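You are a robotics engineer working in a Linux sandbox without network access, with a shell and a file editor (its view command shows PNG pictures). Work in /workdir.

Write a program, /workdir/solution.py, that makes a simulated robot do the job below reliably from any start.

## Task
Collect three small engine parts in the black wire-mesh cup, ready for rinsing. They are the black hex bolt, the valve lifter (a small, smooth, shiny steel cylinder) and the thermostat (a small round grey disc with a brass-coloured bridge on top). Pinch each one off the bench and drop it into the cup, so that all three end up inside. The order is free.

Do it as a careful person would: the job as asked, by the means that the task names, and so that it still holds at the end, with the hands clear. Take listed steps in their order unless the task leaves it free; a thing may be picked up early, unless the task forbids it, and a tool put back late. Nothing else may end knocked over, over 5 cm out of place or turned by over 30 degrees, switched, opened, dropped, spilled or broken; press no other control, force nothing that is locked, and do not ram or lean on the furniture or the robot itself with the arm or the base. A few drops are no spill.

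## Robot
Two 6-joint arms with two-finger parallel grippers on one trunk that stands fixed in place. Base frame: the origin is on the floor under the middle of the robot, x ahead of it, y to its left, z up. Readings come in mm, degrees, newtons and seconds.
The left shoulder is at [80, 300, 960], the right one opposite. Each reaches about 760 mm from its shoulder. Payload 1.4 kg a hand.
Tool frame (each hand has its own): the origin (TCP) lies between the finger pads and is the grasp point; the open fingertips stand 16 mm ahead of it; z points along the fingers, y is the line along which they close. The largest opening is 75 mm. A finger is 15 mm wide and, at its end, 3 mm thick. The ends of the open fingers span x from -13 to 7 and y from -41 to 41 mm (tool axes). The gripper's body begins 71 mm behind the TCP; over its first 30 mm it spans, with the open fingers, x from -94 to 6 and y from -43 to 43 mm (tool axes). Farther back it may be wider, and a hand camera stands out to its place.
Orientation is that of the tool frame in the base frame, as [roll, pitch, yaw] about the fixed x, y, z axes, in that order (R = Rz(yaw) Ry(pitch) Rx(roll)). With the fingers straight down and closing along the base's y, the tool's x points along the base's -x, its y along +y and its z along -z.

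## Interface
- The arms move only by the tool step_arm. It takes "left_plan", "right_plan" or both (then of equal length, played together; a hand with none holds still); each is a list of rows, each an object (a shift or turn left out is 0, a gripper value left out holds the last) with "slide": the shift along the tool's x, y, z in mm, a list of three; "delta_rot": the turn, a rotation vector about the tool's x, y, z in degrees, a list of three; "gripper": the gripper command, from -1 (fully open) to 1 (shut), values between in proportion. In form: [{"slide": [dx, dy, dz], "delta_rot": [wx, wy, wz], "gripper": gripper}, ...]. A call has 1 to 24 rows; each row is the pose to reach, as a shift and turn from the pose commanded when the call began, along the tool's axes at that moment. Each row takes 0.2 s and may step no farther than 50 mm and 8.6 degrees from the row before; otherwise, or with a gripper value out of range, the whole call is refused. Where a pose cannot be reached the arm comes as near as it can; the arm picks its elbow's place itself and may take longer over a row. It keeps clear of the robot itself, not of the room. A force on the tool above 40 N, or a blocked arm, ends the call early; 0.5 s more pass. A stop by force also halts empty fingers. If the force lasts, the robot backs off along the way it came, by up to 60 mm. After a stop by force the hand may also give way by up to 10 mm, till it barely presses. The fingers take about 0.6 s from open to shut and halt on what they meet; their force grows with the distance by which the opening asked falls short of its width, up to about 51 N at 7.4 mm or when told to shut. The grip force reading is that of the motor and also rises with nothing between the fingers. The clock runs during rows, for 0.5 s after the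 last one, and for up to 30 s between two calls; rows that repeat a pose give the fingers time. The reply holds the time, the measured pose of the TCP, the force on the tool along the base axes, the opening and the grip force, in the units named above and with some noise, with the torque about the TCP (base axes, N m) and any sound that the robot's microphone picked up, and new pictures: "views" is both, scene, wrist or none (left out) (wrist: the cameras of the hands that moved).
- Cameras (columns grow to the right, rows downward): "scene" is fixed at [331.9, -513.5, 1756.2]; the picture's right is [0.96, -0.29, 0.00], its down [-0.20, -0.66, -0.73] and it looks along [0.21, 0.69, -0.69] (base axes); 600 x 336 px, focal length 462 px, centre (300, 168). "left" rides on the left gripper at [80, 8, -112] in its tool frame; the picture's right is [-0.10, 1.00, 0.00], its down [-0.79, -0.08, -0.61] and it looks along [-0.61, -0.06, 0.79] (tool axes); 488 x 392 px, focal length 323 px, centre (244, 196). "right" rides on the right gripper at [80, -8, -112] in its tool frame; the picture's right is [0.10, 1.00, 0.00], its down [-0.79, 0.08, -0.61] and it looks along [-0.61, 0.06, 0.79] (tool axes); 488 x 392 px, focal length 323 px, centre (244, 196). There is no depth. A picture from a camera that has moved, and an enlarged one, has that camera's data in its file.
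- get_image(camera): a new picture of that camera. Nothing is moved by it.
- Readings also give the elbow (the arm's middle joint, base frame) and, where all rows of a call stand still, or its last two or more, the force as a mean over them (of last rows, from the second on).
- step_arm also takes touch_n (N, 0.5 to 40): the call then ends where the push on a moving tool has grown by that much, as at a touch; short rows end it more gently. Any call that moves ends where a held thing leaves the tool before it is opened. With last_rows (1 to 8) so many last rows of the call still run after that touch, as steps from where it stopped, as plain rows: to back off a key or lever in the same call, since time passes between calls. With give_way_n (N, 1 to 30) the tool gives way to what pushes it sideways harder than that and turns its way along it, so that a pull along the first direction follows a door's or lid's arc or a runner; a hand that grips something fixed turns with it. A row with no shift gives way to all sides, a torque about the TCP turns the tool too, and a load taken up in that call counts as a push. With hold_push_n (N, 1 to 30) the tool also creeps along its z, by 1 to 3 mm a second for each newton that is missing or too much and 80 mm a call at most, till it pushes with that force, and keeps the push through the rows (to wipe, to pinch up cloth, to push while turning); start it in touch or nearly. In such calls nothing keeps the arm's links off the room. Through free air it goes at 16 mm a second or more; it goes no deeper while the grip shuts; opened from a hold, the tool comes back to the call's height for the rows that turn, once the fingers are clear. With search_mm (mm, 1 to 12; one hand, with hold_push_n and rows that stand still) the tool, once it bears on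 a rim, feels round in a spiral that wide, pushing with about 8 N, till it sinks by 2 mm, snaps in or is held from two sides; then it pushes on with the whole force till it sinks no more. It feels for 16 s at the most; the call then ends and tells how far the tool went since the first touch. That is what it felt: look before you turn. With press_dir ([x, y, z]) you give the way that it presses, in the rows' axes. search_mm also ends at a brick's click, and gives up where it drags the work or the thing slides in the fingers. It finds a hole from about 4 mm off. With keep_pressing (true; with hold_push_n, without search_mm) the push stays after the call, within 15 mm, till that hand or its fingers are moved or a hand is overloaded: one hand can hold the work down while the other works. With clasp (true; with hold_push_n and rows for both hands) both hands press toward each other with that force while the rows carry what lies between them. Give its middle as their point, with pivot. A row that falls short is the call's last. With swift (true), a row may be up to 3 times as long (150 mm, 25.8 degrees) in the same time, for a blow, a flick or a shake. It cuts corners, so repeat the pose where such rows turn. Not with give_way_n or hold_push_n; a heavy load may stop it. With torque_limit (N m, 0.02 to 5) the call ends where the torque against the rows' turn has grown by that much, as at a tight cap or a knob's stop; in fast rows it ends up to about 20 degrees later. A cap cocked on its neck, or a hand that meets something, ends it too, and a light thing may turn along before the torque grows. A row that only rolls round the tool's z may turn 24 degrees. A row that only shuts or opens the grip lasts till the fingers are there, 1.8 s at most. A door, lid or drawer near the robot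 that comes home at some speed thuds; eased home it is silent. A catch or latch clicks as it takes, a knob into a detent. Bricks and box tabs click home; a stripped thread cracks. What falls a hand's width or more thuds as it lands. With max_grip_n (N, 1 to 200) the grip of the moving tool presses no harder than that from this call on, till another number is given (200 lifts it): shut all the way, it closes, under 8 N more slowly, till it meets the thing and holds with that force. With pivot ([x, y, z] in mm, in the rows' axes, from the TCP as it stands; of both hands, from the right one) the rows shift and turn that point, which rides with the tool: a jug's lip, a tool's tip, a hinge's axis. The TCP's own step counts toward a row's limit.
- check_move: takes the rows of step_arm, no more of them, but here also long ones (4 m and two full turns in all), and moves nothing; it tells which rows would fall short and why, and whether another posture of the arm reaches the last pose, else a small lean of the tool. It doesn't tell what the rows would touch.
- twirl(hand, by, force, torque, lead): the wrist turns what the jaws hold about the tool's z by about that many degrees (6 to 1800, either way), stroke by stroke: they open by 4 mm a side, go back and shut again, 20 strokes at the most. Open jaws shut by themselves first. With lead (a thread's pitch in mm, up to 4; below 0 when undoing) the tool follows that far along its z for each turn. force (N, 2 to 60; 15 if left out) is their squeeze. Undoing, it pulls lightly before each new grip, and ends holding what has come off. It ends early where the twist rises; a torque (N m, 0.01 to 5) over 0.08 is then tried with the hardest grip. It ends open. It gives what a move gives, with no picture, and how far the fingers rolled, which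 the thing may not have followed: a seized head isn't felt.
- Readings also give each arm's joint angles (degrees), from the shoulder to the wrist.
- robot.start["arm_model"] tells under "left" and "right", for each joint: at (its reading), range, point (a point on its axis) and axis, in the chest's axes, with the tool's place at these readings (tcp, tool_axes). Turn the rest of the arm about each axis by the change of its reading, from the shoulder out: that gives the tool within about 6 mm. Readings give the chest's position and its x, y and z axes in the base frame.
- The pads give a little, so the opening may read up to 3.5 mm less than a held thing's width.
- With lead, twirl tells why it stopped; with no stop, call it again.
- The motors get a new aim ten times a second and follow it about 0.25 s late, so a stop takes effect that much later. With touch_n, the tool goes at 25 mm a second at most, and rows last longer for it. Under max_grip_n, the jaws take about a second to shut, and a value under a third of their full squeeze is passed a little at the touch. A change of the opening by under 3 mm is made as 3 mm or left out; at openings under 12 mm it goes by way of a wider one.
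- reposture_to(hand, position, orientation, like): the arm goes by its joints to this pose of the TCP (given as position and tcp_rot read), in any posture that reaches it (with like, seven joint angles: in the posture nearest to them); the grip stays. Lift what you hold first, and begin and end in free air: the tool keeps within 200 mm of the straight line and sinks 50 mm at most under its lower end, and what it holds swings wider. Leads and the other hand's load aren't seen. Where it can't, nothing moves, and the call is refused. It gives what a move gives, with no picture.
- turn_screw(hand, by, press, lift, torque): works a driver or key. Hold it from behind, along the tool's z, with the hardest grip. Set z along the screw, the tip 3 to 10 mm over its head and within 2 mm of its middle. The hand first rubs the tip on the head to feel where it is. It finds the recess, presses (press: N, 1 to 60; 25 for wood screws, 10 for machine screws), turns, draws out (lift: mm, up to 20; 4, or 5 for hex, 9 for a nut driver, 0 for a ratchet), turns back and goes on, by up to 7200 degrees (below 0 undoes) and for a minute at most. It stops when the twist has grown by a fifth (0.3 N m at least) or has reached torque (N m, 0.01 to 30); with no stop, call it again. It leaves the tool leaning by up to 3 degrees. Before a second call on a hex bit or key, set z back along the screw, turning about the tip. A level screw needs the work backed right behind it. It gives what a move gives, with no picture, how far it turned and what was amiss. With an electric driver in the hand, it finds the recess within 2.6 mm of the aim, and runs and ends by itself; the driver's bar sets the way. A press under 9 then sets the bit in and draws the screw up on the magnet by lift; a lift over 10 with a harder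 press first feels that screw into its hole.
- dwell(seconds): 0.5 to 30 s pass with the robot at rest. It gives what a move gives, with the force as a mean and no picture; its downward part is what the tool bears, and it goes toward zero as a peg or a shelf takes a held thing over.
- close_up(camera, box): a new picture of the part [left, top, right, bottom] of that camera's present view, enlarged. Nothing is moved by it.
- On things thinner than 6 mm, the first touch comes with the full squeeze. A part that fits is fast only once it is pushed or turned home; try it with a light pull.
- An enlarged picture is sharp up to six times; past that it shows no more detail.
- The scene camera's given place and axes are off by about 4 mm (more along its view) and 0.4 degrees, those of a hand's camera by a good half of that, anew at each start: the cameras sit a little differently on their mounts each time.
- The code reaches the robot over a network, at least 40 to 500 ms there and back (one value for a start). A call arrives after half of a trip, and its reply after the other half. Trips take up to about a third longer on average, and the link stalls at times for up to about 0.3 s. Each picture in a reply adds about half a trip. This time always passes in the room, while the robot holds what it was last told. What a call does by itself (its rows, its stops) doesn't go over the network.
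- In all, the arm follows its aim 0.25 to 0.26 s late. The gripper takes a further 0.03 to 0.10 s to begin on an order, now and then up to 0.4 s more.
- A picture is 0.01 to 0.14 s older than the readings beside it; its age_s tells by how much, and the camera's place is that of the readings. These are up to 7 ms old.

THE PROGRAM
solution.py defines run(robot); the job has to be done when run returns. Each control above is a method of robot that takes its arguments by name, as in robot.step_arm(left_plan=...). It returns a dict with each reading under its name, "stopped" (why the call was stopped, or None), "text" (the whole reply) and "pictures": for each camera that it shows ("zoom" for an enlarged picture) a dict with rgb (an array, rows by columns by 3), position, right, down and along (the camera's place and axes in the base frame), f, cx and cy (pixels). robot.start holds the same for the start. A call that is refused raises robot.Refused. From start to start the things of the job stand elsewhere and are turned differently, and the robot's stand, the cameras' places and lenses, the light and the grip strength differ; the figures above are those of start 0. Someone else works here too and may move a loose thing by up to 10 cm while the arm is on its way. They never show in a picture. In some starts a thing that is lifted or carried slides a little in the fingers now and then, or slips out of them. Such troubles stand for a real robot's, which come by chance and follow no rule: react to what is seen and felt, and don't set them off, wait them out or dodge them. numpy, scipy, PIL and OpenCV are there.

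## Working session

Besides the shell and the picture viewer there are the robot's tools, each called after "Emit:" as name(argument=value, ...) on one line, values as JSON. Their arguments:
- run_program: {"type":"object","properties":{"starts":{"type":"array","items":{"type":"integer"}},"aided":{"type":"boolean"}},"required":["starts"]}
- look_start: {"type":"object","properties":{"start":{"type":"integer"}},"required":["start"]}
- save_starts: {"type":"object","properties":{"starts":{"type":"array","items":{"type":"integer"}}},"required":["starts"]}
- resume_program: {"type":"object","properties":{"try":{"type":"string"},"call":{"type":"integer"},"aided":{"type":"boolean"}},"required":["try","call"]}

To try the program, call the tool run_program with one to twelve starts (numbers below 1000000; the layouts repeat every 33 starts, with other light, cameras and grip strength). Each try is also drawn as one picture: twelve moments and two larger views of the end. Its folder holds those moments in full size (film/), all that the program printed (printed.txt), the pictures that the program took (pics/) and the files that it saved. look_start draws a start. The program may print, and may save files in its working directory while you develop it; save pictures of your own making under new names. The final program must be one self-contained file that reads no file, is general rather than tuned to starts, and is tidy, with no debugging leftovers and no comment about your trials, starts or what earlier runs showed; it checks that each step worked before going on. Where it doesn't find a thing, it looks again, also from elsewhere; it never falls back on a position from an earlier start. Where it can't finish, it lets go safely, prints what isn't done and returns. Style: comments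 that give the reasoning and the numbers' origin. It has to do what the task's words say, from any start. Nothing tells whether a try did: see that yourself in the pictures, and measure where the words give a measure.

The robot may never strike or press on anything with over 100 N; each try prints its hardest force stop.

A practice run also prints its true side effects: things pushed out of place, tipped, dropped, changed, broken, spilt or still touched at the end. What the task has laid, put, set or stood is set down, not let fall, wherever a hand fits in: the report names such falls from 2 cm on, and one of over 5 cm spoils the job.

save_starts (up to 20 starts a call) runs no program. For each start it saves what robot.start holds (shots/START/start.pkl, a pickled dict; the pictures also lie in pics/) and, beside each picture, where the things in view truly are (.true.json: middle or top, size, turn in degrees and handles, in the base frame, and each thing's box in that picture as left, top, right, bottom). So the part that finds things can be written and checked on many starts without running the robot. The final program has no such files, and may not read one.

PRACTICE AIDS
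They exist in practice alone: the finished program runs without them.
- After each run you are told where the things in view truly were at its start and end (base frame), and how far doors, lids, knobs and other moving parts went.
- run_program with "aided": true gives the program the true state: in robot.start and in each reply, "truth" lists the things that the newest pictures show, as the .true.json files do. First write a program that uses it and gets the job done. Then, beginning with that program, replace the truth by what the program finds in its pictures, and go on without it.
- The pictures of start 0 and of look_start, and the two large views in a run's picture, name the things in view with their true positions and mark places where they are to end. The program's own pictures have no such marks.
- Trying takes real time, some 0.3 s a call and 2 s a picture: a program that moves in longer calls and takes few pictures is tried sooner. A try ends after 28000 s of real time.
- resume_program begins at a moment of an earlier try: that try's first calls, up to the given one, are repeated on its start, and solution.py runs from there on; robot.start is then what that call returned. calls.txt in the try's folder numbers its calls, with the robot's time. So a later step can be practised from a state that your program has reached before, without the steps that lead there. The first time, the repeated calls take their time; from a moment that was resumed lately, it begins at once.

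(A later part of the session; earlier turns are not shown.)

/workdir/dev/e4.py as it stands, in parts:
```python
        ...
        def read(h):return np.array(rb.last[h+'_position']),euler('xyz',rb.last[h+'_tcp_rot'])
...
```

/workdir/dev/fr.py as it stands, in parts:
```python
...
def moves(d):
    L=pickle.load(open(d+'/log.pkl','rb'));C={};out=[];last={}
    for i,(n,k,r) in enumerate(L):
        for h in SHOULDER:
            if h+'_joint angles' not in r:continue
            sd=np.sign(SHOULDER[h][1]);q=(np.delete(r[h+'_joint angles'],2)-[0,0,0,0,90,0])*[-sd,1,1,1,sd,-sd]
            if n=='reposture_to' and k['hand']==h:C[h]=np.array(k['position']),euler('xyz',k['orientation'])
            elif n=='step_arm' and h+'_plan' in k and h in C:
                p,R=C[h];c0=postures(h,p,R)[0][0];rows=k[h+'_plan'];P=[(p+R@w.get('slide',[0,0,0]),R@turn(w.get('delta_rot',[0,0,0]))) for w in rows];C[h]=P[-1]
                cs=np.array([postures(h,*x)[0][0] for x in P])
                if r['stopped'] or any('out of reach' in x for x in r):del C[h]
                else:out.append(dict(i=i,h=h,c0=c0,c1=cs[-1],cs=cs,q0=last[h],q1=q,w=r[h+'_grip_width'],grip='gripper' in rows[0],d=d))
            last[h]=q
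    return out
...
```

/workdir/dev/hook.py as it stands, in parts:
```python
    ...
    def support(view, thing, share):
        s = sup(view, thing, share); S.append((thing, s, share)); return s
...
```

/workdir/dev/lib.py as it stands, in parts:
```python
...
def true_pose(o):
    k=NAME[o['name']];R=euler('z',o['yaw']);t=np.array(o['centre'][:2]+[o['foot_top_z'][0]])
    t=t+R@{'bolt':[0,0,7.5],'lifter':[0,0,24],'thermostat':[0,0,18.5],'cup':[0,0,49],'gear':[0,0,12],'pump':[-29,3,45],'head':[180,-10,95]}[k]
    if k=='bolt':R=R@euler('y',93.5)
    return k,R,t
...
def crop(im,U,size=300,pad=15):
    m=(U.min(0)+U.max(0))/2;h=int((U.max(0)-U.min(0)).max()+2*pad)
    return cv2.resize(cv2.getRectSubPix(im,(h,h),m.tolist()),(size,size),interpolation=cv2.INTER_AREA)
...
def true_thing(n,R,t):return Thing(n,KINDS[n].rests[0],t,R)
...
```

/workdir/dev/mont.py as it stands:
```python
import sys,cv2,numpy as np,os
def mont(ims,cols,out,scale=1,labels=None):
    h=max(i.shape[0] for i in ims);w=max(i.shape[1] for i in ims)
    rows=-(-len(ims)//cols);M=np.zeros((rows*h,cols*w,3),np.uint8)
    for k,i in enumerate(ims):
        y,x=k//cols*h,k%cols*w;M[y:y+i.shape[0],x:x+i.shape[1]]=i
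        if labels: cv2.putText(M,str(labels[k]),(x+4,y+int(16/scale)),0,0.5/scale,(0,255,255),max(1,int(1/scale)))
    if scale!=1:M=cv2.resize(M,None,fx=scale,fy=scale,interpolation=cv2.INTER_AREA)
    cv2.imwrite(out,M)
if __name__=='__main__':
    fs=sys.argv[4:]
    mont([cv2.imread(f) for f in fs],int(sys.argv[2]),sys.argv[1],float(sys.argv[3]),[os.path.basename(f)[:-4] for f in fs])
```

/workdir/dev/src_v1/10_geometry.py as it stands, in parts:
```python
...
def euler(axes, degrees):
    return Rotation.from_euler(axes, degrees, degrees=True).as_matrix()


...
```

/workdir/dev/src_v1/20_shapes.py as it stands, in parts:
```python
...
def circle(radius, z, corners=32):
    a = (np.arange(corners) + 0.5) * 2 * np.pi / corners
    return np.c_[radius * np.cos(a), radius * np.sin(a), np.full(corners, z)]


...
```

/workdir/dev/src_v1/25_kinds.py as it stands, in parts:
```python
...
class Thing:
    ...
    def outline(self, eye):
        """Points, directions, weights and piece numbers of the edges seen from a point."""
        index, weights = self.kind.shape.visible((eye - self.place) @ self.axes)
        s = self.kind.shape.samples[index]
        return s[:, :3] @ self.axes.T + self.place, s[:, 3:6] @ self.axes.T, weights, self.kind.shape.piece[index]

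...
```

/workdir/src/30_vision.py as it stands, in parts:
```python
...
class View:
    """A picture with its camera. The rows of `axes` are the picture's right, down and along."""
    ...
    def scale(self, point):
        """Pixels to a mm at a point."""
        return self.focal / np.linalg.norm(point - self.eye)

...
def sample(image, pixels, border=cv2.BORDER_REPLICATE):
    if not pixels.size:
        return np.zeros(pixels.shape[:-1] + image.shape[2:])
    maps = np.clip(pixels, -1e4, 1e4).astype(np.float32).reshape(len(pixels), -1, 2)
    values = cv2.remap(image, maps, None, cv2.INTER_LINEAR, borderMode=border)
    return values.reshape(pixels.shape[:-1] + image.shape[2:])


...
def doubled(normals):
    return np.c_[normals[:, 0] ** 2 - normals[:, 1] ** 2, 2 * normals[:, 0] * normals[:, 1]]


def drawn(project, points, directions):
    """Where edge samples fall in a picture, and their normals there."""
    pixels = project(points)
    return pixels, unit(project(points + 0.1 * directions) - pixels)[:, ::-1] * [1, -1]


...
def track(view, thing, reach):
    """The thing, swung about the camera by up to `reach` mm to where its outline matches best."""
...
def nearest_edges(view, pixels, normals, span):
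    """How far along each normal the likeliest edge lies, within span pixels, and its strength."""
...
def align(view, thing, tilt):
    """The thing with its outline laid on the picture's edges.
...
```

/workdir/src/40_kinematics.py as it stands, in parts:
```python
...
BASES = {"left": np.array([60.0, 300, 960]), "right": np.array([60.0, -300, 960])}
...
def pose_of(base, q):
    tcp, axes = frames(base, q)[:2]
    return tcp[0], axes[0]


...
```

```bash
cd /workdir && grep -n -B22 -A8 "SETBACK in drive" runs/009_start2/trace.txt | cut -c1-200 | head -60; echo; grep -v drive runs/009_start9/trace.txt | sed -n '/PICK right thermostat/,$p' | cut -c1-190 | head -70
```

```text
133.0 #86 PICK right thermostat 38
133.0 #86   grip 75.0 -> 74.9 [ 118.4 -625.4 1125.2] 
152.2 #91 look 18 right pump 0.52 ther 0.72 seen ['pump', 'ther'] lvl 901.9 err [-0.1  0.4  0.1  1.6  0.2 -0.9  1.9 -0.4 -0.9]
152.2 #91   confirmed thermostat [ 617.2 -199.3  921.5]
153.9 #93 look 19 right pump 0.32 ther 0.77 seen ['ther'] lvl 901.8 err [-0.   0.4  0.1  1.6  0.  -0.8  1.4 -0.4 -0.8]
153.9 #93   confirmed thermostat [ 616.8 -198.9  921.4]
157.4 #95   grip 0 -> 52.6 [ 617.5 -198.2  920.6] 
159.4 #96 SET_DOWN
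166.4 #100   grip 75.0 -> 74.4 [561.4   0.9 922.5] 
168.8 #102 look 20 right cup 0.69 pump 0.62 gear 0.61 seen ['cup', 'pump', 'gear'] lvl 900.8 err [-0.1  0.8  0.1  1.4  0.3 -0.9  2.4 -0.9 -0.3]
168.8 #102   seek thermostat FOUND [564.8   0.9 921.3] 0 0.78@564,0/0 0.49@565,-3/52 0.41@566,-1/146 cpu 51
168.8 #102 INSPECT
176.3 #108 look 21 right cup 0.76 head 0.73 pump 0.58 gear 0.75 ther 0.54 seen ['cup', 'head', 'pump', 'gear'] lvl 901.7 err [-0.1  0.7  0.1  1.4  0.3 -1.   2.7 -1.3 -0.7]
176.3 #108   seek thermostat no   0.52@571,5/0 0.48@538,-10/52 0.39@558,-25/52 cpu 61
176.3 #108 SETBACK in confirm the thermostat is not where it was
176.3 #108 SETBACK in inspect the thermostat is not where it was
176.3 #108 RECOVER
176.3 #108 RECOVER
176.3 #108 SURVEY
194.2 #120 look 22 scene cup 0.73 head 0.72 pump 0.53 gear 0.71 seen ['cup', 'head', 'pump', 'gear'] lvl 901.2 err [-2.1 -0.3  3.  -0.1  0.2 -0.1]
194.2 #120   seek thermostat no   0.82@559,6/0 0.46@669,222/146 0.43@711,207/52 cpu 75
213.7 #126 look 23 left cup 0.88 head 0.91 gear 0.73 seen ['cup', 'head', 'gear'] lvl 901.1 err [ 0.4  0.5  0.1  0.7 -1.8  3.2  1.9  1.4 -0.2]
213.7 #126   seek thermostat no   0.46@563,1/0 0.44@538,19/0 0.41@542,18/52 cpu 93
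233.8 #132 look 24 left pump 0.71 seen ['pump'] lvl 900.9 err [ 0.4  0.5  0.1  0.7 -1.9  3.2  2.2  1.3 -0.2]
233.8 #132   seek thermostat no   0.54@563,1/0 0.46@682,139/146 0.42@376,-195/52 cpu 109
261.6 #140 look 25 right pump 0.55 gear 0.76 seen ['pump', 'gear'] lvl 900.8 err [-0.1  0.7  0.1  1.4  0.4 -1.   3.  -1.1 -0.9]
261.6 #140   seek thermostat no   0.68@566,1/0 0.42@564,-4/52 0.39@580,9/146 cpu 126
280.2 #146 look 26 right cup 0.69 head 0.79 pump 0.65 gear 0.79 seen ['cup', 'head', 'pump', 'gear'] lvl 901.1 err [-0.   0.7  0.1  1.4  0.1 -1.   2.7 -1.  -0.9]
280.2 #146   seek thermostat no   0.71@564,2/0 0.49@568,3/146 0.44@579,3/52 cpu 142
309.6 #155 look 27 left cup 0.75 pump 0.55 seen ['cup', 'pump'] lvl 900.9 err [ 0.4  0.5  0.1  0.7 -1.9  3.2  2.2  1.3 -0.1]
309.6 #155   seek thermostat no   0.67@563,1/0 0.42@824,-123/52 0.41@711,167/52 cpu 157
339.6 #164 look 28 right cup 0.73 head 0.97 pump 0.58 gear 0.80 seen ['cup', 'head', 'pump', 'gear'] lvl 900.5 err [-0.   0.7  0.2  1.4  0.1 -1.   2.3 -1.1 -0.8]
339.6 #164   seek thermostat no   0.53@570,4/0 0.44@566,-3/52 0.39@729,-60/146 cpu 173
366.8 #172 look 29 left cup 0.82 head 1.00 gear 0.67 seen ['cup', 'head', 'gear'] lvl 899.2 err [ 0.4  0.7  0.2  0.5 -2.   3.   2.   1.6  0.2]
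366.8 #172   seek thermostat no   0.48@587,257/0 0.42@677,170/52 0.39@705,136/146 cpu 183
380.8 #178 look 30 left  seen [] lvl 899.2 err [ 0.4  0.7  0.2  0.5 -2.   3.   2.   1.6  0.2]
380.8 #178   seek thermostat no   0.35@440,-22/52 0.26@448,-75/52 0.25@328,-140/0 cpu 192
401.1 #186 look 31 right pump 0.57 seen ['pump'] lvl 899.3 err [-0.1  0.7  0.2  1.5  0.3 -1.   3.  -1.3 -0.9]
401.1 #186   seek thermostat no   0.49@770,-123/52 0.45@798,-123/146 0.33@730,-117/0 cpu 202
415.1 #192 look 32 right head 0.81 gear 0.80 seen ['head', 'gear'] lvl 899.7 err [-0.   0.6  0.2  1.6  0.2 -1.   3.3 -1.2 -1. ]
415.1 #192   seek thermostat no   0.41@535,236/52 0.38@500,221/146 0.29@658,202/52 cpu 212
439.9 #201 look 33 left cup 0.66 pump 0.51 seen ['cup', 'pump'] lvl 899.5 err [ 0.3  0.7  0.1  0.6 -2.   3.1  1.7  1.6  0.2]
439.9 #201   seek thermostat no   0.65@563,1/0 0.44@551,10/146 0.41@564,1/52 cpu 231
473.0 #210 look 34 right cup 0.68 head 0.97 pump 0.56 gear 0.77 seen ['cup', 'head', 'pump', 'gear'] lvl 899.1 err [-0.   0.7  0.2  1.5  0.1 -1.   2.7 -1.3 -0.9]
473.0 #210   seek thermostat no   0.52@570,4/0 0.46@568,-1/52 0.41@766,-174/52 cpu 248
473.0 #210 SETBACK in survey not found: thermostat
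473.0 #210 RECOVER
473.0 #210 RECOVER
473.0 #210 SURVEY
497.3 #222 look 35 scene cup 0.75 head 0.75 pump 0.40 gear 0.70 seen ['cup', 'head', 'pump', 'gear'] lvl 898.8 err [-2.  -0.2  2.4 -0.2  0.1 -0.1]
497.3 #222   seek thermostat FOUND [561.8   2.5 916.8] 0 0.82@561,2/0 0.48@565,447/52 0.46@712,204/52 cpu 282
497.3 #222 INSPECT
535.6 #229 look 36 left cup 0.68 pump 0.56 ther 0.80 seen ['cup', 'pump', 'ther'] lvl 898.9 err [ 0.4  0.7  0.2  0.6 -1.9  3.1  1.9  1.5  0.2]
535.6 #229   confirmed thermostat [563.    0.7 918.4]
535.6 #229 PICK left thermostat 0
538.0 #230   grip 75.0 -> 74.6 [ 480.2   87.9 1025.8] 
539.4 #232 look 37 left pump 0.50 ther 0.75 seen ['pump', 'ther'] lvl 898.6 err [ 0.4  0.8  0.1  0.6 -2.   3.1  2.   1.4  0.2]
539.4 #232   confirmed thermostat [562.7  -1.5 918.1]
541.1 #234 look 38 left pump 0.49 ther 0.67 seen ['pump', 'ther'] lvl 898.6 err [ 0.4  0.8  0.1  0.6 -2.   3.1  2.   1.4  0.2]
541.1 #234   confirmed thermostat [563.6  -1.  918.1]
544.5 #236   grip 0 -> 52.1 [564.6  -1.6 917.6] 
546.5 #237 DROP
546.5 #237 INSPECT
548.4 #239 look 39 left cup 0.77 head 0.96 pump 0.65 seen ['cup', 'head', 'pump'] lvl 898.8 err [ 0.4  0.8  0.1  0.6 -2.   3.1  2.   1.7  0.3]
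548.4 #239   confirmed cup [714.1 157.3 946.3]
551.8 #242 look 40 left cup 0.69 seen ['cup'] lvl 898.5 err [ 0.4  0.6  0.4  0.6 -2.2  3.3  3.2  1.6  0.2]
553.3 #243   grip 75.0 -> 74.9 [ 715.4  157.8 1042.4] 
555.0 #244 INSPECT
557.5 #246 look 41 left cup 0.80 head 0.85 pump 0.65 seen ['cup', 'head', 'pump'] lvl 898.5 err [ 0.4  0.8  0.2  0.6 -2.1  3.1  2.4  1.7  0.3]
557.5 #246   confirmed cup [713.6 157.1 946.1]
```

View /workdir/runs/009_start17/film.png

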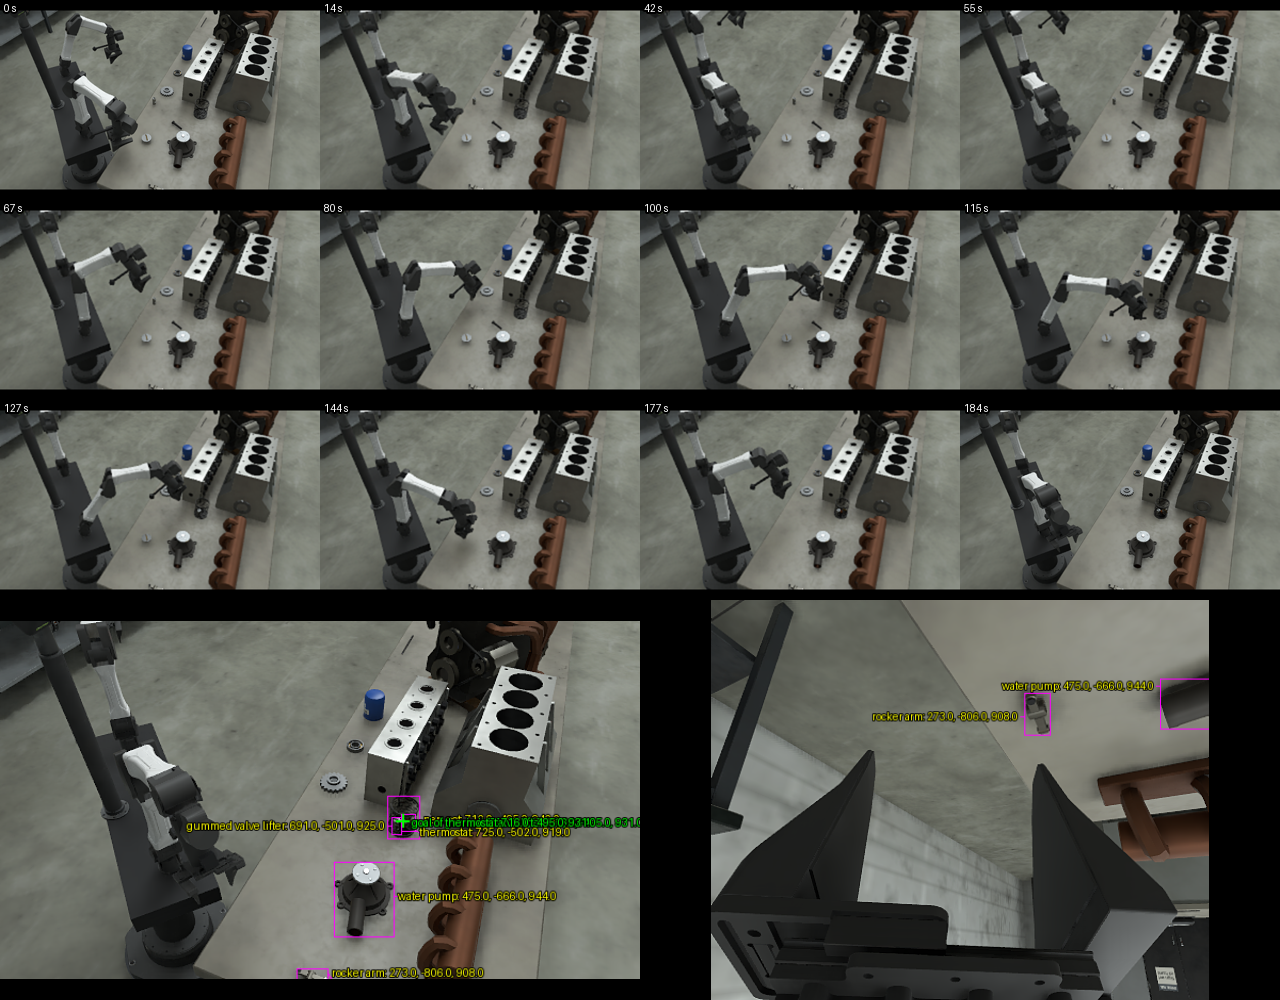

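```bash
cd /workdir && cat > dev/ev.py <<'E'
import pickle,sys,numpy as np
np.set_printoptions(precision=0,suppress=True)
for d in sys.argv[1:]:
    L=pickle.load(open(d+'/log.pkl','rb'));P={};print(d)
    for i,(n,k,r) in enumerate(L):
        for h in('left','right'):
            if h+'_plan' in k and 'gripper' in k[h+'_plan'][0]:print('  #%d grip %s %.1f'%(i,h[0],r[h+'_grip_width']),np.array(r[h+'_position']),r.get('heard',''))
        if r.get('stopped'):print('  #%d STOP'%i,r['stopped'])
        for o in r.get('truth',[]):
            p=np.array(o['centre'])
            if o['name'] in P and np.linalg.norm(p-P[o['name']][1])>2 and (o['name']=='pen pot' or p[2]<965):print('    #%d..%d'%(P[o['name']][0],i),o['name'],P[o['name']][1],'->',p)
            P[o['name']]=i,p
E
python3 dev/ev.py runs/009_start18 runs/009_start11 runs/009_start2; grep -n -B14 -A8 "SETBACK.*reach" runs/009_start2/trace.txt | cut -c1-200 | head -50
```

```text
runs/009_start18
  #52 grip l 10.7 [589.  37. 920.] 
    #51..52 hex bolt [598.  33. 911.] -> [596.  30. 911.]
    #52..53 hex bolt [596.  30. 911.] -> [577.  44. 955.]
  #64 grip l 41.7 [ 743.  124. 1058.] thud
    #63..64 hex bolt [ 754.  118. 1063.] -> [775. 113. 914.]
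    #63..64 pen pot [755. 121. 950.] -> [775. 113. 950.]
  #77 grip r 51.4 [ 661. -251.  924.] 
    #76..77 thermostat [ 657. -248.  912.] -> [ 660. -248.  912.]
    #77..78 thermostat [ 660. -248.  912.] -> [ 631. -251.  954.]
    #78..79 thermostat [ 631. -251.  954.] -> [595.  -1. 931.]
    #79..80 thermostat [595.  -1. 931.] -> [594.  -1. 920.]
    #80..81 thermostat [594.  -1. 920.] -> [599.   2. 912.]
  #82 grip r 75.0 [600.   1. 925.] 
  #192 grip l 44.7 [ 118.  622. 1129.] 
  #202 grip l 19.9 [691. 216. 939.] 
    #202..203 gummed valve lifter [696. 218. 925.] -> [672. 199. 957.]
  #210 grip l 50.9 [ 756.  110. 1060.] thud
    #209..210 gummed valve lifter [ 767.  106. 1046.] -> [789. 107. 926.]
  #233 grip l 74.8 [ 510.   86. 1029.] 
  #239 grip l 51.6 [596.  -1. 922.] 
    #238..239 thermostat [599.   2. 912.] -> [597.  -2. 912.]
    #239..240 thermostat [597.  -2. 912.] -> [573.  11. 955.]
  #248 grip l 74.5 [ 769.  117. 1050.] thud
    #247..248 pen pot [776. 112. 950.] -> [774. 111. 950.]
    #247..248 gummed valve lifter [789. 107. 926.] -> [786. 104. 925.]
    #247..248 thermostat [ 773.  110. 1030.] -> [764. 109. 935.]
runs/009_start11
  #52 grip l 19.8 [537.  18. 942.] 
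    #52..53 gummed valve lifter [533.  23. 924.] -> [508.  29. 964.]
  #60 grip l 50.8 [ 628.   54. 1062.] thud
    #59..60 pen pot [627.  58. 949.] -> [638.  52. 949.]
    #59..60 gummed valve lifter [ 626.   59. 1041.] -> [637.  51. 928.]
  #73 grip r 51.1 [ 495. -299.  914.] 
    #73..74 thermostat [ 493. -297.  911.] -> [ 477. -297.  957.]
  #83 grip r 74.9 [ 643.   51. 1028.] 
    #82..83 gummed valve lifter [637.  51. 928.] -> [636.  48. 928.]
    #82..83 thermostat [ 639.   60. 1031.] -> [643.  58. 963.]
  #92 grip r 10.4 [600. -16. 913.] 
    #91..92 hex bolt [595. -12. 910.] -> [599. -11. 910.]
    #92..93 hex bolt [599. -11. 910.] -> [571. -25. 941.]
  #100 grip r 41.8 [ 635.   47. 1028.] 
    #99..100 hex bolt [ 632.   54. 1028.] -> [643.  54. 954.]
    #99..100 pen pot [638.  52. 949.] -> [640.  54. 949.]
    #99..100 gummed valve lifter [636.  48. 928.] -> [624.  35. 928.]
    #99..100 thermostat [643.  58. 963.] -> [640.  57. 921.]
runs/009_start2
  #52 grip l 20.4 [506.  22. 922.] 
    #52..53 gummed valve lifter [506.  22. 915.] -> [492.  31. 963.]
  #61 grip l 50.9 [ 747.    8. 1043.] thud
    #60..61 pen pot [749.   4. 940.] -> [738.   9. 940.]
    #60..61 gummed valve lifter [ 749.    3. 1026.] -> [743.  -1. 906.]
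    #61..62 gummed valve lifter [743.  -1. 906.] -> [733.  11. 906.]
  #73 grip r 52.3 [ 521. -298.  906.] 
    #73..74 thermostat [ 516. -300.  901.] -> [ 499. -301.  946.]
  #82 grip r 74.9 [ 748.   14. 1026.] thud
    #81..82 pen pot [738.   9. 940.] -> [745.  12. 940.]
    #81..82 gummed valve lifter [733.  11. 906.] -> [732.  21. 905.]
    #81..82 thermostat [ 751.   12. 1032.] -> [752.   7. 906.]
  #192 grip r 10.6 [648. -73. 905.] 
    #192..193 hex bolt [645. -71. 901.] -> [609. -70. 935.]
  #201 grip r 42.5 [ 747.   13. 1040.] thud
    #200..201 hex bolt [ 744.    7. 1039.] -> [745.  14. 925.]
71-120.2 #71   confirmed thermostat [ 528.4 -293.9  908.8]
72-122.0 #72     drive r 1 to [ 528. -294.  909.] L24 off [ 0.1 -0.   2.2] dq [-0.   0.2 -0.8  0.9  0.   0.2] w 74.9
73-123.2 #73   grip 0 -> 52.3 [ 529.8 -293.3  911.3] 
74-125.0 #74     drive r 2 to [ 515. -294.  960.] L27 off [-2.5  0.5 -4.1] dq [ 0.2  0.1  0.6  0.  -0.3 -0. ] w 52.3
75-125.0 #74 DROP
76-125.0 #74 INSPECT
77-127.3 #75     drive r 1 to [ 604. -183. 1019.] L56 off [-1.8 -4.4 -3.1] dq [-0.4 -0.1  0.4  0.4  0.  -0.2] w 52.3
78-127.3 #76 look 13 right cup 0.74 pump 0.39 bolt 0.83 seen ['cup', 'pump', 'bolt'] lvl 888.6 err [-0.3  0.5 -0.1 -3.4  2.5 -1.4 -4.2 -0.   0.8]
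79-127.3 #76   confirmed cup [754.   14.3 938.3]
80-130.2 #77     drive r 1 to [ 749.   12. 1067.] L96 off [-0.8  1.8 -6.2] dq [ 0.2  0.3 -0.4  1.4 -0.3  0.1] w 52.3
81-131.7 #78     drive r 1 to [ 752.   14. 1034.] L94 off [-0.6  1.7 -4.7] dq [ 0.1 -0.   1.  -0.9  0.1  0.1] w 52.3
82-131.7 #79 look 14 right cup 0.66 head 1.00 seen ['cup', 'head'] lvl 883.9 err [-0.7  1.8 -0.6 -3.4  3.2 -2.  -2.9  0.7  2.8]
83-133.0 #80     drive r 1 to [ 751.   16. 1034.] L94 off [ 0.7  0.7 -8.2] dq [-0.1  0.8 -0.3  0.2  0.3  0.3] w 52.3
84-134.0 #81     drive r 1 to [ 751.   16. 1034.] L94 off [-0.8  1.  -2.2] dq [ 0.1 -0.1  0.4  0.1 -0.3  0.2] w 52.3
85:135.8 #82 SETBACK in grip right hand out of reach, approached as far as the arm can
86:135.8 #82 SETBACK in drop right hand out of reach, approached as far as the arm can
87-135.8 #82 RECOVER
88-135.8 #82 RECOVER
89-138.1 #83     drive r 1 to [ 745.   13. 1077.] L96 off [-3.4  2.4 38.2] dq [  0.3   3.4 -14.    9.   -0.1  -0.1] w 74.9
90-139.1 #84 SURVEY
91-143.3 #85     drive r 1 to [ 358. -163. 1128.] L29 off [ 2.4 -1.1  3.6] dq [-0.3 -1.3  1.1 -1.8  0.  -0.5] w 74.9
92-147.9 #86     drive r 1 to [ 114. -624. 1128.] L29 off [ 3.1  2.8 -0.8] dq [ 0.6 -0.7  0.9 -0.3 -0.1  0.6] w 74.9
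93-147.9 #96 look 15 scene cup 0.67 pump 0.51 gear 0.71 bolt 0.90 head 0.97 seen ['cup', 'pump', 'gear', 'bolt', 'head'] lvl 886.5 err [-2.1 -0.2 -2.5  0.1  0.   0.2]
94-147.9 #96   seek thermostat no   0.50@761,14/0 0.49@759,8/52 0.43@541,191/146 cpu 49
```

```bash
cd /workdir && head -c 1500 runs/009_start2/trace.txt; grep -c drive runs/009_start2/trace.txt; grep SETBACK runs/009_start2/trace.txt
```

```text
  0.0 #0 RECOVER
  1.4 #1     drive l 2 to [ 397.  302. 1000.] L0 off [-1.2  1.2 -2.1] dq [ 0.2 -0.4  1.1 -0.7  0.   0. ] w 74.9
  3.2 #2     drive l 1 to [ 390.  302. 1125.] L29 off [-1.   0.4  3.9] dq [-0.  -0.5 -0.2 -0.1  0.1  0.2] w 74.9
  4.1 #3 RECOVER
  5.5 #4     drive r 2 to [ 302. -299. 1000.] L1 off [-1.9  0.4  0.1] dq [ 0.1 -0.1  0.2  0.2 -0.   0. ] w 74.9
  7.3 #5     drive r 1 to [ 390. -301. 1125.] L29 off [ 0.6 -0.5 -1.1] dq [-0.  -0.2  0.6 -0.6 -0.2  0.1] w 74.9
  8.1 #6 SURVEY
 11.9 #7     drive l 1 to [ 117.  625. 1125.] L29 off [-2.4  0.7  1.6] dq [ 0.6 -0.  -0.3  0.  -0.4  0.3] w 74.9
 15.8 #8     drive r 1 to [ 117. -625. 1125.] L29 off [-1.2  0.2  1.3] dq [-0.1 -0.2  0.  -0.1 -0.2  0. ] w 74.9
 15.8 #18 look 1 scene  seen [] lvl 900.0 err [0. 0. 0. 0. 0. 0.]
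 15.8 #18   seek cup FOUND [759.2  12.4 942.5] 0 0.77@759,12/0 0.25@591,216/0 0.24@665,-343/0 cpu 2
 15.8 #18   seek head no   0.41@456,311/0 0.40@411,217/0 0.39@420,314/0 cpu 4
 15.8 #18   seek pump FOUND [ 698.1 -256.6  935.8] 0 0.78@698,-256/0 0.78@697,-258/0 0.29@718,-251/0 cpu 9
 15.8 #18   seek gear FOUND [555.2 195.1 906.1] 0 0.71@555,195/0 0.32@753,-1/0 0.17@727,-274/0 cpu 11
 15.8 #18   seek thermostat no   0.55@524,-296/0 0.38@527,177/0 0.34@709,-232/0 cpu 13
 15.8 #18   seek bolt FOUND [654.7 -63.8 900.5] 93.5 0.89@654,-63/93 0.44@663,-198/93 0.44@762,-240/93 cpu 18
 15.8 #18   seek lifter FOUND [517.   28.4 917.5] 0 0.60@516,28/0 0.22@561,195/0 0.21@467,144/0 cpu 19
 40.4 #19     drive l133
135.8 #82 SETBACK in grip right hand out of reach, approached as far as the arm can
135.8 #82 SETBACK in drop right hand out of reach, approached as far as the arm can
400.2 #184 SETBACK in survey not found: thermostat
699.0 #275 SETBACK in survey not found: thermostat
939.1 #346 SETBACK in survey not found: thermostat
1187.2 #410 SETBACK in survey not found: thermostat
```

```bash
cd /workdir && python3 - <<'E'
exec(open('dev/fr.py').read().split("if __name__")[0])
L=pickle.load(open('runs/009_start2/log.pkl','rb'))
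print(L[82][2]['text'][:900])
for m in moves('runs/009_start2'):
    if 75<=m['i']<=84:print(m['i'],m['c1'],m['q1'],pose_of(BASES['right'],m['c1'])[0]-pose_of(BASES['right'],m['q1'])[0])
for i in(82,83,84):print(L[i][0],L[i][2]['right_joint angles'],L[i][2]['right_position'])
ims=[cv2.imread('runs/009_start9/v%s.jpg'%n) for n in('21_right','23_left','20_right','28_right')]
mont([cv2.resize(i,(732,588),interpolation=cv2.INTER_AREA) for i in ims],2,'dev/a.png')
E
```

```text
t: 135.8
left_position: [118.3, 625.1, 1129.2]
left_tcp_rot: [-179.6, 30.1, -100.1]
left_wrist_force: [0.4, 0.3, -0.3]
left_mean force: [0.49, 0.03, 0.71]
left_wrist_torque: [-0.02, -0.02, -0.02]
left_grip_width: 50.9
left_gripper_force: 0.0
left_joint angles: [-80.1, 3.3, 0.0, 67.9, 78.7, 89.5, -0.2]
left_elbow: [65.8, 335.2, 1224.1]
right_position: [748.5, 14.1, 1026.4]
right_tcp_rot: [91.3, 87.8, 113.0]
right_wrist_force: [-1.6, -1.6, -0.1]
right_mean force: [-2.79, -1.21, -0.17]
right_wrist_torque: [-0.04, 0.02, 0.0]
right_grip_width: 74.9
right_gripper_force: 0.1
right_joint angles: [25.2, 67.8, 0.0, 33.5, -11.3, 93.5, 2.2]
right_elbow: [299.0, -187.2, 1060.0]
right hand out of reach, approached as far as the arm can: row 1 (row 1: the arm is stretched; short by 0.0 mm and 4.0 degrees)
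right joints allow a turn about the tool's z of: [110.0, -120.0]
chest position: [-0.0, -0.1, 960.Traceback (most recent call last):
  File "<stdin>", line 4, in <module>
  File "<string>", line 10, in moves
  File "/workdir/src/40_kinematics.py", line 37, in postures
    centre = tcp - axes @ WRIST_TO_TCP - base
             ~~~~~~~~~~~~~~~~~~~~~~~~~~^~~~~~
numpy._core._exceptions._UFuncNoLoopError: ufunc 'subtract' did not contain a loop with signature matching types (dtype('float64'), dtype('<U4')) -> None
```

View /workdir/dev/a.png

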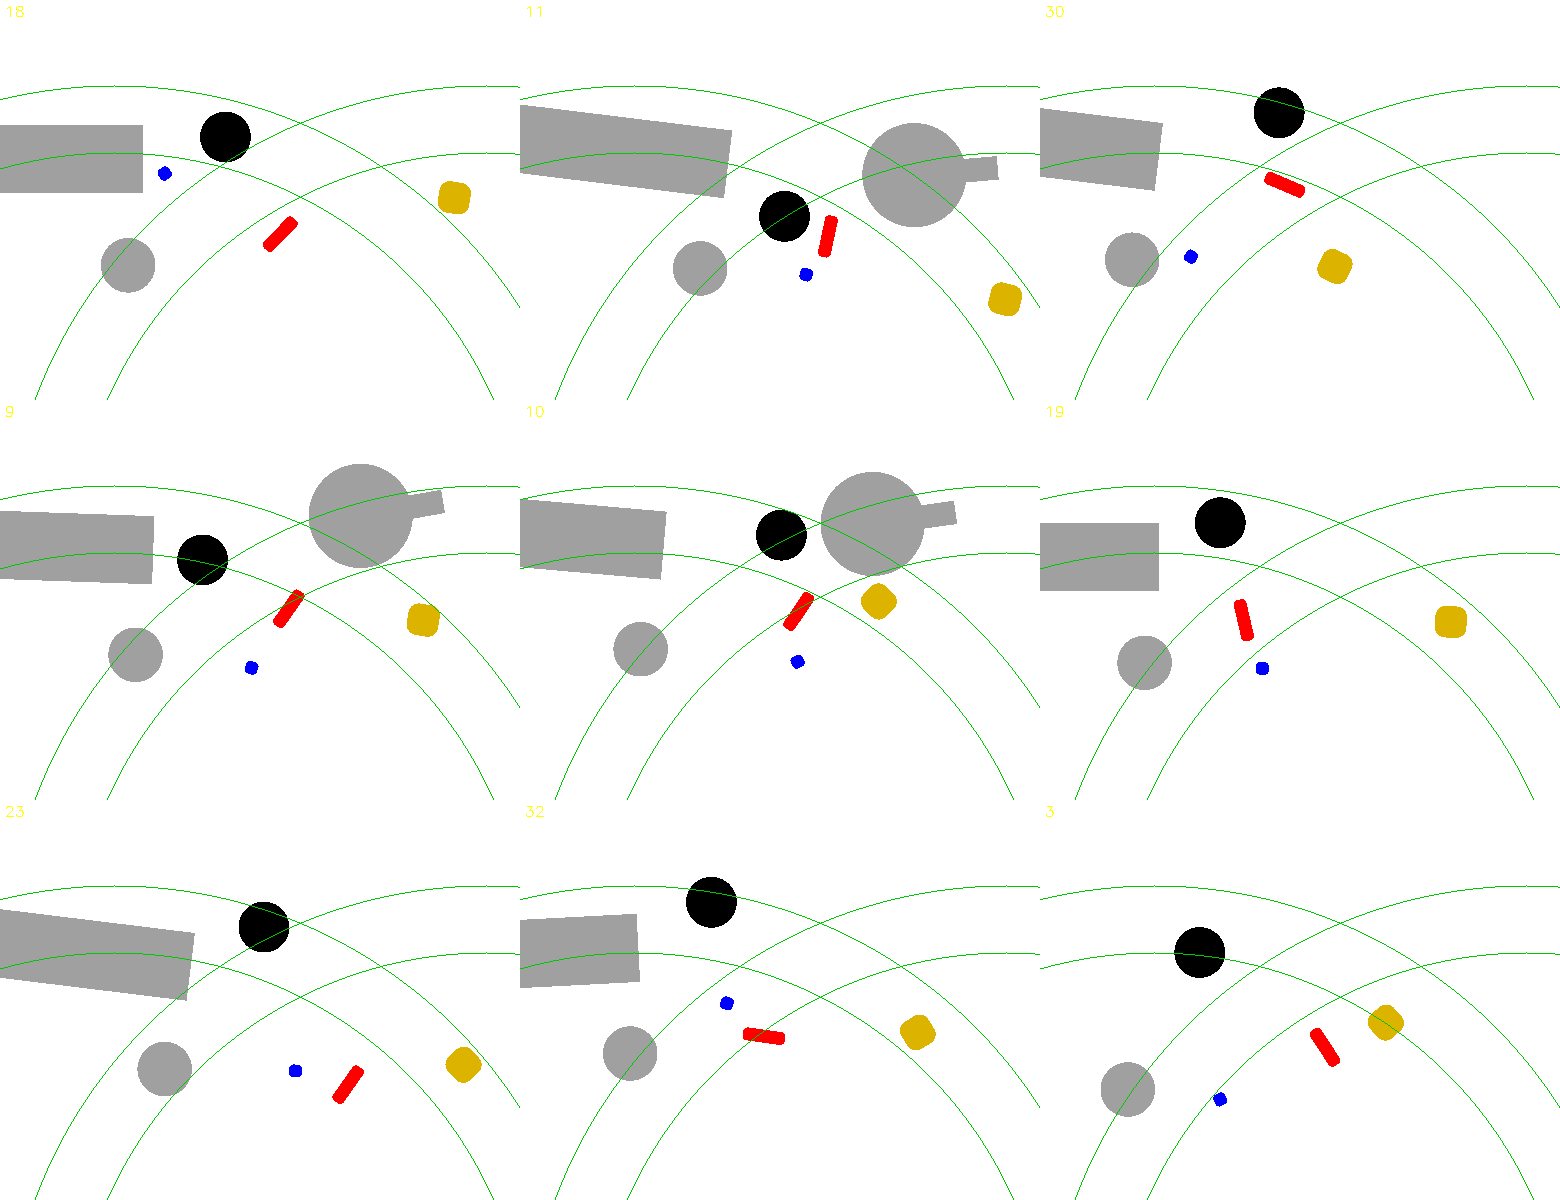

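```bash
cd /workdir && sed -i 's/postures(h,/postures(BASES[h],/g' dev/fr.py && python3 - <<'E'
exec(open('dev/fr.py').read().split("if __name__")[0])
L=pickle.load(open('runs/009_start2/log.pkl','rb'))
for m in moves('runs/009_start2'):
    if 75<=m['i']<=84:print(m['i'],m['c1'],m['q1'],pose_of(BASES['right'],m['c1'])[0]-pose_of(BASES['right'],m['q1'])[0])
for i in(82,83,84):print(L[i][0],L[i][2]['right_joint angles'],L[i][2]['right_position'])
ims=[cv2.imread('runs/009_start9/v%s.jpg'%n) for n in('21_right','23_left','20_right','28_right')]
mont([cv2.resize(i,(732,588),interpolation=cv2.INTER_AREA)[:420] for i in ims],2,'dev/a.png')
E
```

```text
75 [12.4 24.7 80.8 20.4 -2.5  1.5] [11.7 25.6 80.8 21.5 -2.3  1.2] [ 1.5  6.5 11.5]
77 [ 25.   68.1  29.9 -12.2  -2.8   1.7] [ 24.8  67.9  29.9 -10.   -2.8   1.5] [0.1 3.4 7.3]
78 [ 24.8  70.5  30.3 -12.7  -2.4   1.6] [ 24.7  70.1  31.3 -12.3  -2.4   1.5] [0.4 2.  5.7]
80 [ 25.5  66.8  33.4 -14.   -3.5   2.4] [ 25.1  68.6  33.1 -12.8  -2.9   2.3] [-3.   1.9 26.4]
81 [ 25.5  66.5  33.5 -14.1  -3.7   2. ] [ 25.3  67.7  33.8 -12.9  -3.5   2.2] [-1.7  1.2 23.7]
step_arm [25.2, 67.8, 0.0, 33.5, -11.3, 93.5, 2.2] [748.5, 14.1, 1026.4]
step_arm [25.5, 67.2, 0.0, 19.5, -2.3, 93.6, 2.1] [738.7, 14.1, 1116.4]
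reposture_to [25.2, 63.8, 0.0, 32.6, -11.5, 93.5, 2.2] [742.3, 11.9, 1086.7]
```

View /workdir/dev/a.png

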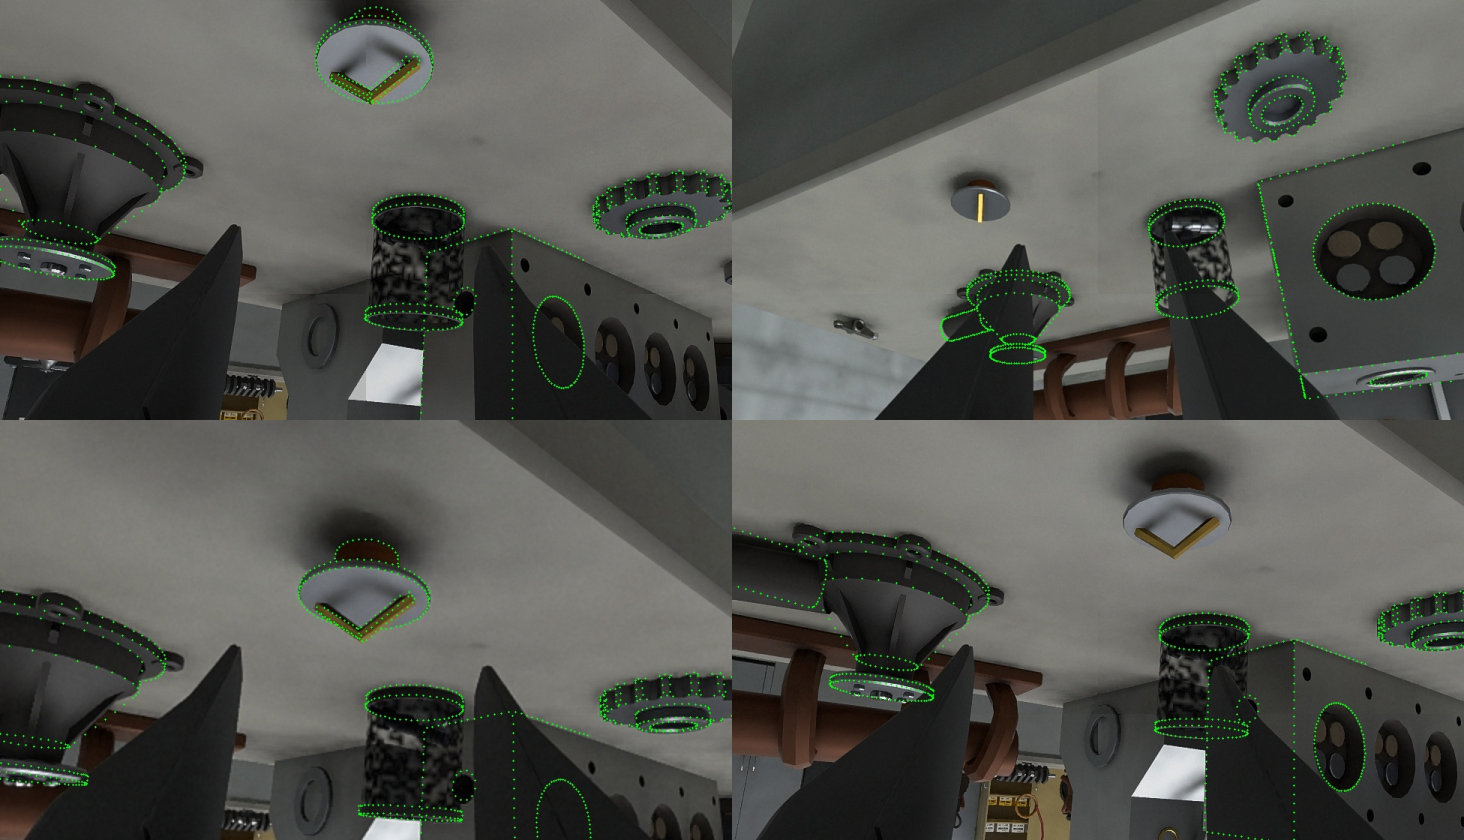

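```bash
cd /workdir && cat >> dev/lib.py <<'E'
def log_views(d):
    """views of a log in look order, uncorrected, with the truth"""
    L=pickle.load(open(d+'/log.pkl','rb'));out=[];T={}
    for i,(n,k,r) in enumerate(L):
        if n!='get_image':continue
        Z=[];j=i+1;tr=list(r.get('truth',[]))
        while j<len(L) and L[j][0]=='close_up':Z.append(L[j][2]['pictures']['zoom']);tr+=L[j][2].get('truth',[]);j+=1
        w=r['pictures'][k['camera']];t=int(len(Z)**.5)
        if Z:
            h,wd=np.array(w['rgb'].shape[:2])//t
            P=[z['rgb']*(w['rgb'][a//t*h:a//t*h+h,a%t*wd:a%t*wd+wd].mean((0,1))+1)/(z['rgb'].mean((0,1))+1) for a,z in enumerate(Z)]
            w={**Z[0],'rgb':np.vstack([np.hstack(P[a:a+t]) for a in range(0,t*t,t)])}
        out.append((k['camera'],w,{o['name']:o for o in tr},i))
    return out
E
cat > dev/t18.py <<'E'
exec(open('dev/lib.py').read())
V=log_views('runs/009_start9');ims=[]
for n in(21,23,24,28,26,22):
    c,pic,T,i=V[n-1];v=View(pic);k,R,t=true_pose(T['thermostat']);best=None
    for sp in range(0,180,20):
        m=true_thing(k,euler('z',sp),t);m=align(v,align(v,track(v,m,40),3),1);s=support(v,m,.6)
        if best is None or s>best[0]:best=s,m
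    s,m=best;print(n,s,v.scale(m.place))
    p,d,w,pc=m.outline(v.eye);u,nn=drawn(v.project,p,d);o,st=nearest_edges(v,u,nn,3);il=(sample(v.edges,u)*doubled(nn)).sum(1);sl=np.hypot(.8,.52*v.scale(m.place))
    K=max(1,int(9/v.scale(m.place)));im=cv2.resize(np.clip(v.rgb*1.5,0,255).astype(np.uint8)[...,::-1],None,fx=K,fy=K,interpolation=cv2.INTER_CUBIC);U=(u+.5)*K-.5
    for a,b,c_,e in zip(U,o,st,il):cv2.circle(im,tuple(np.rint(a).astype(int).tolist()),2,(0,0,255) if c_<=.1 else (255,0,255) if abs(b)>=sl else (255,200,0) if e<=.25 else (0,255,0),-1)
    ims.append(crop(im,U,460))
mont(ims,3,'dev/a.png')
E
python3 dev/t18.py
```

```text
21 0.6122917088308709 2.6156023991138184
23 0.6361826455683112 1.3978290275271699
24 0.5912662991161285 1.3876295857128385
28 0.7402029664324746 2.462871521426437
26 0.7121250786845642 1.381797641287645
22 0.8220403709765413 1.2128031998692206
```

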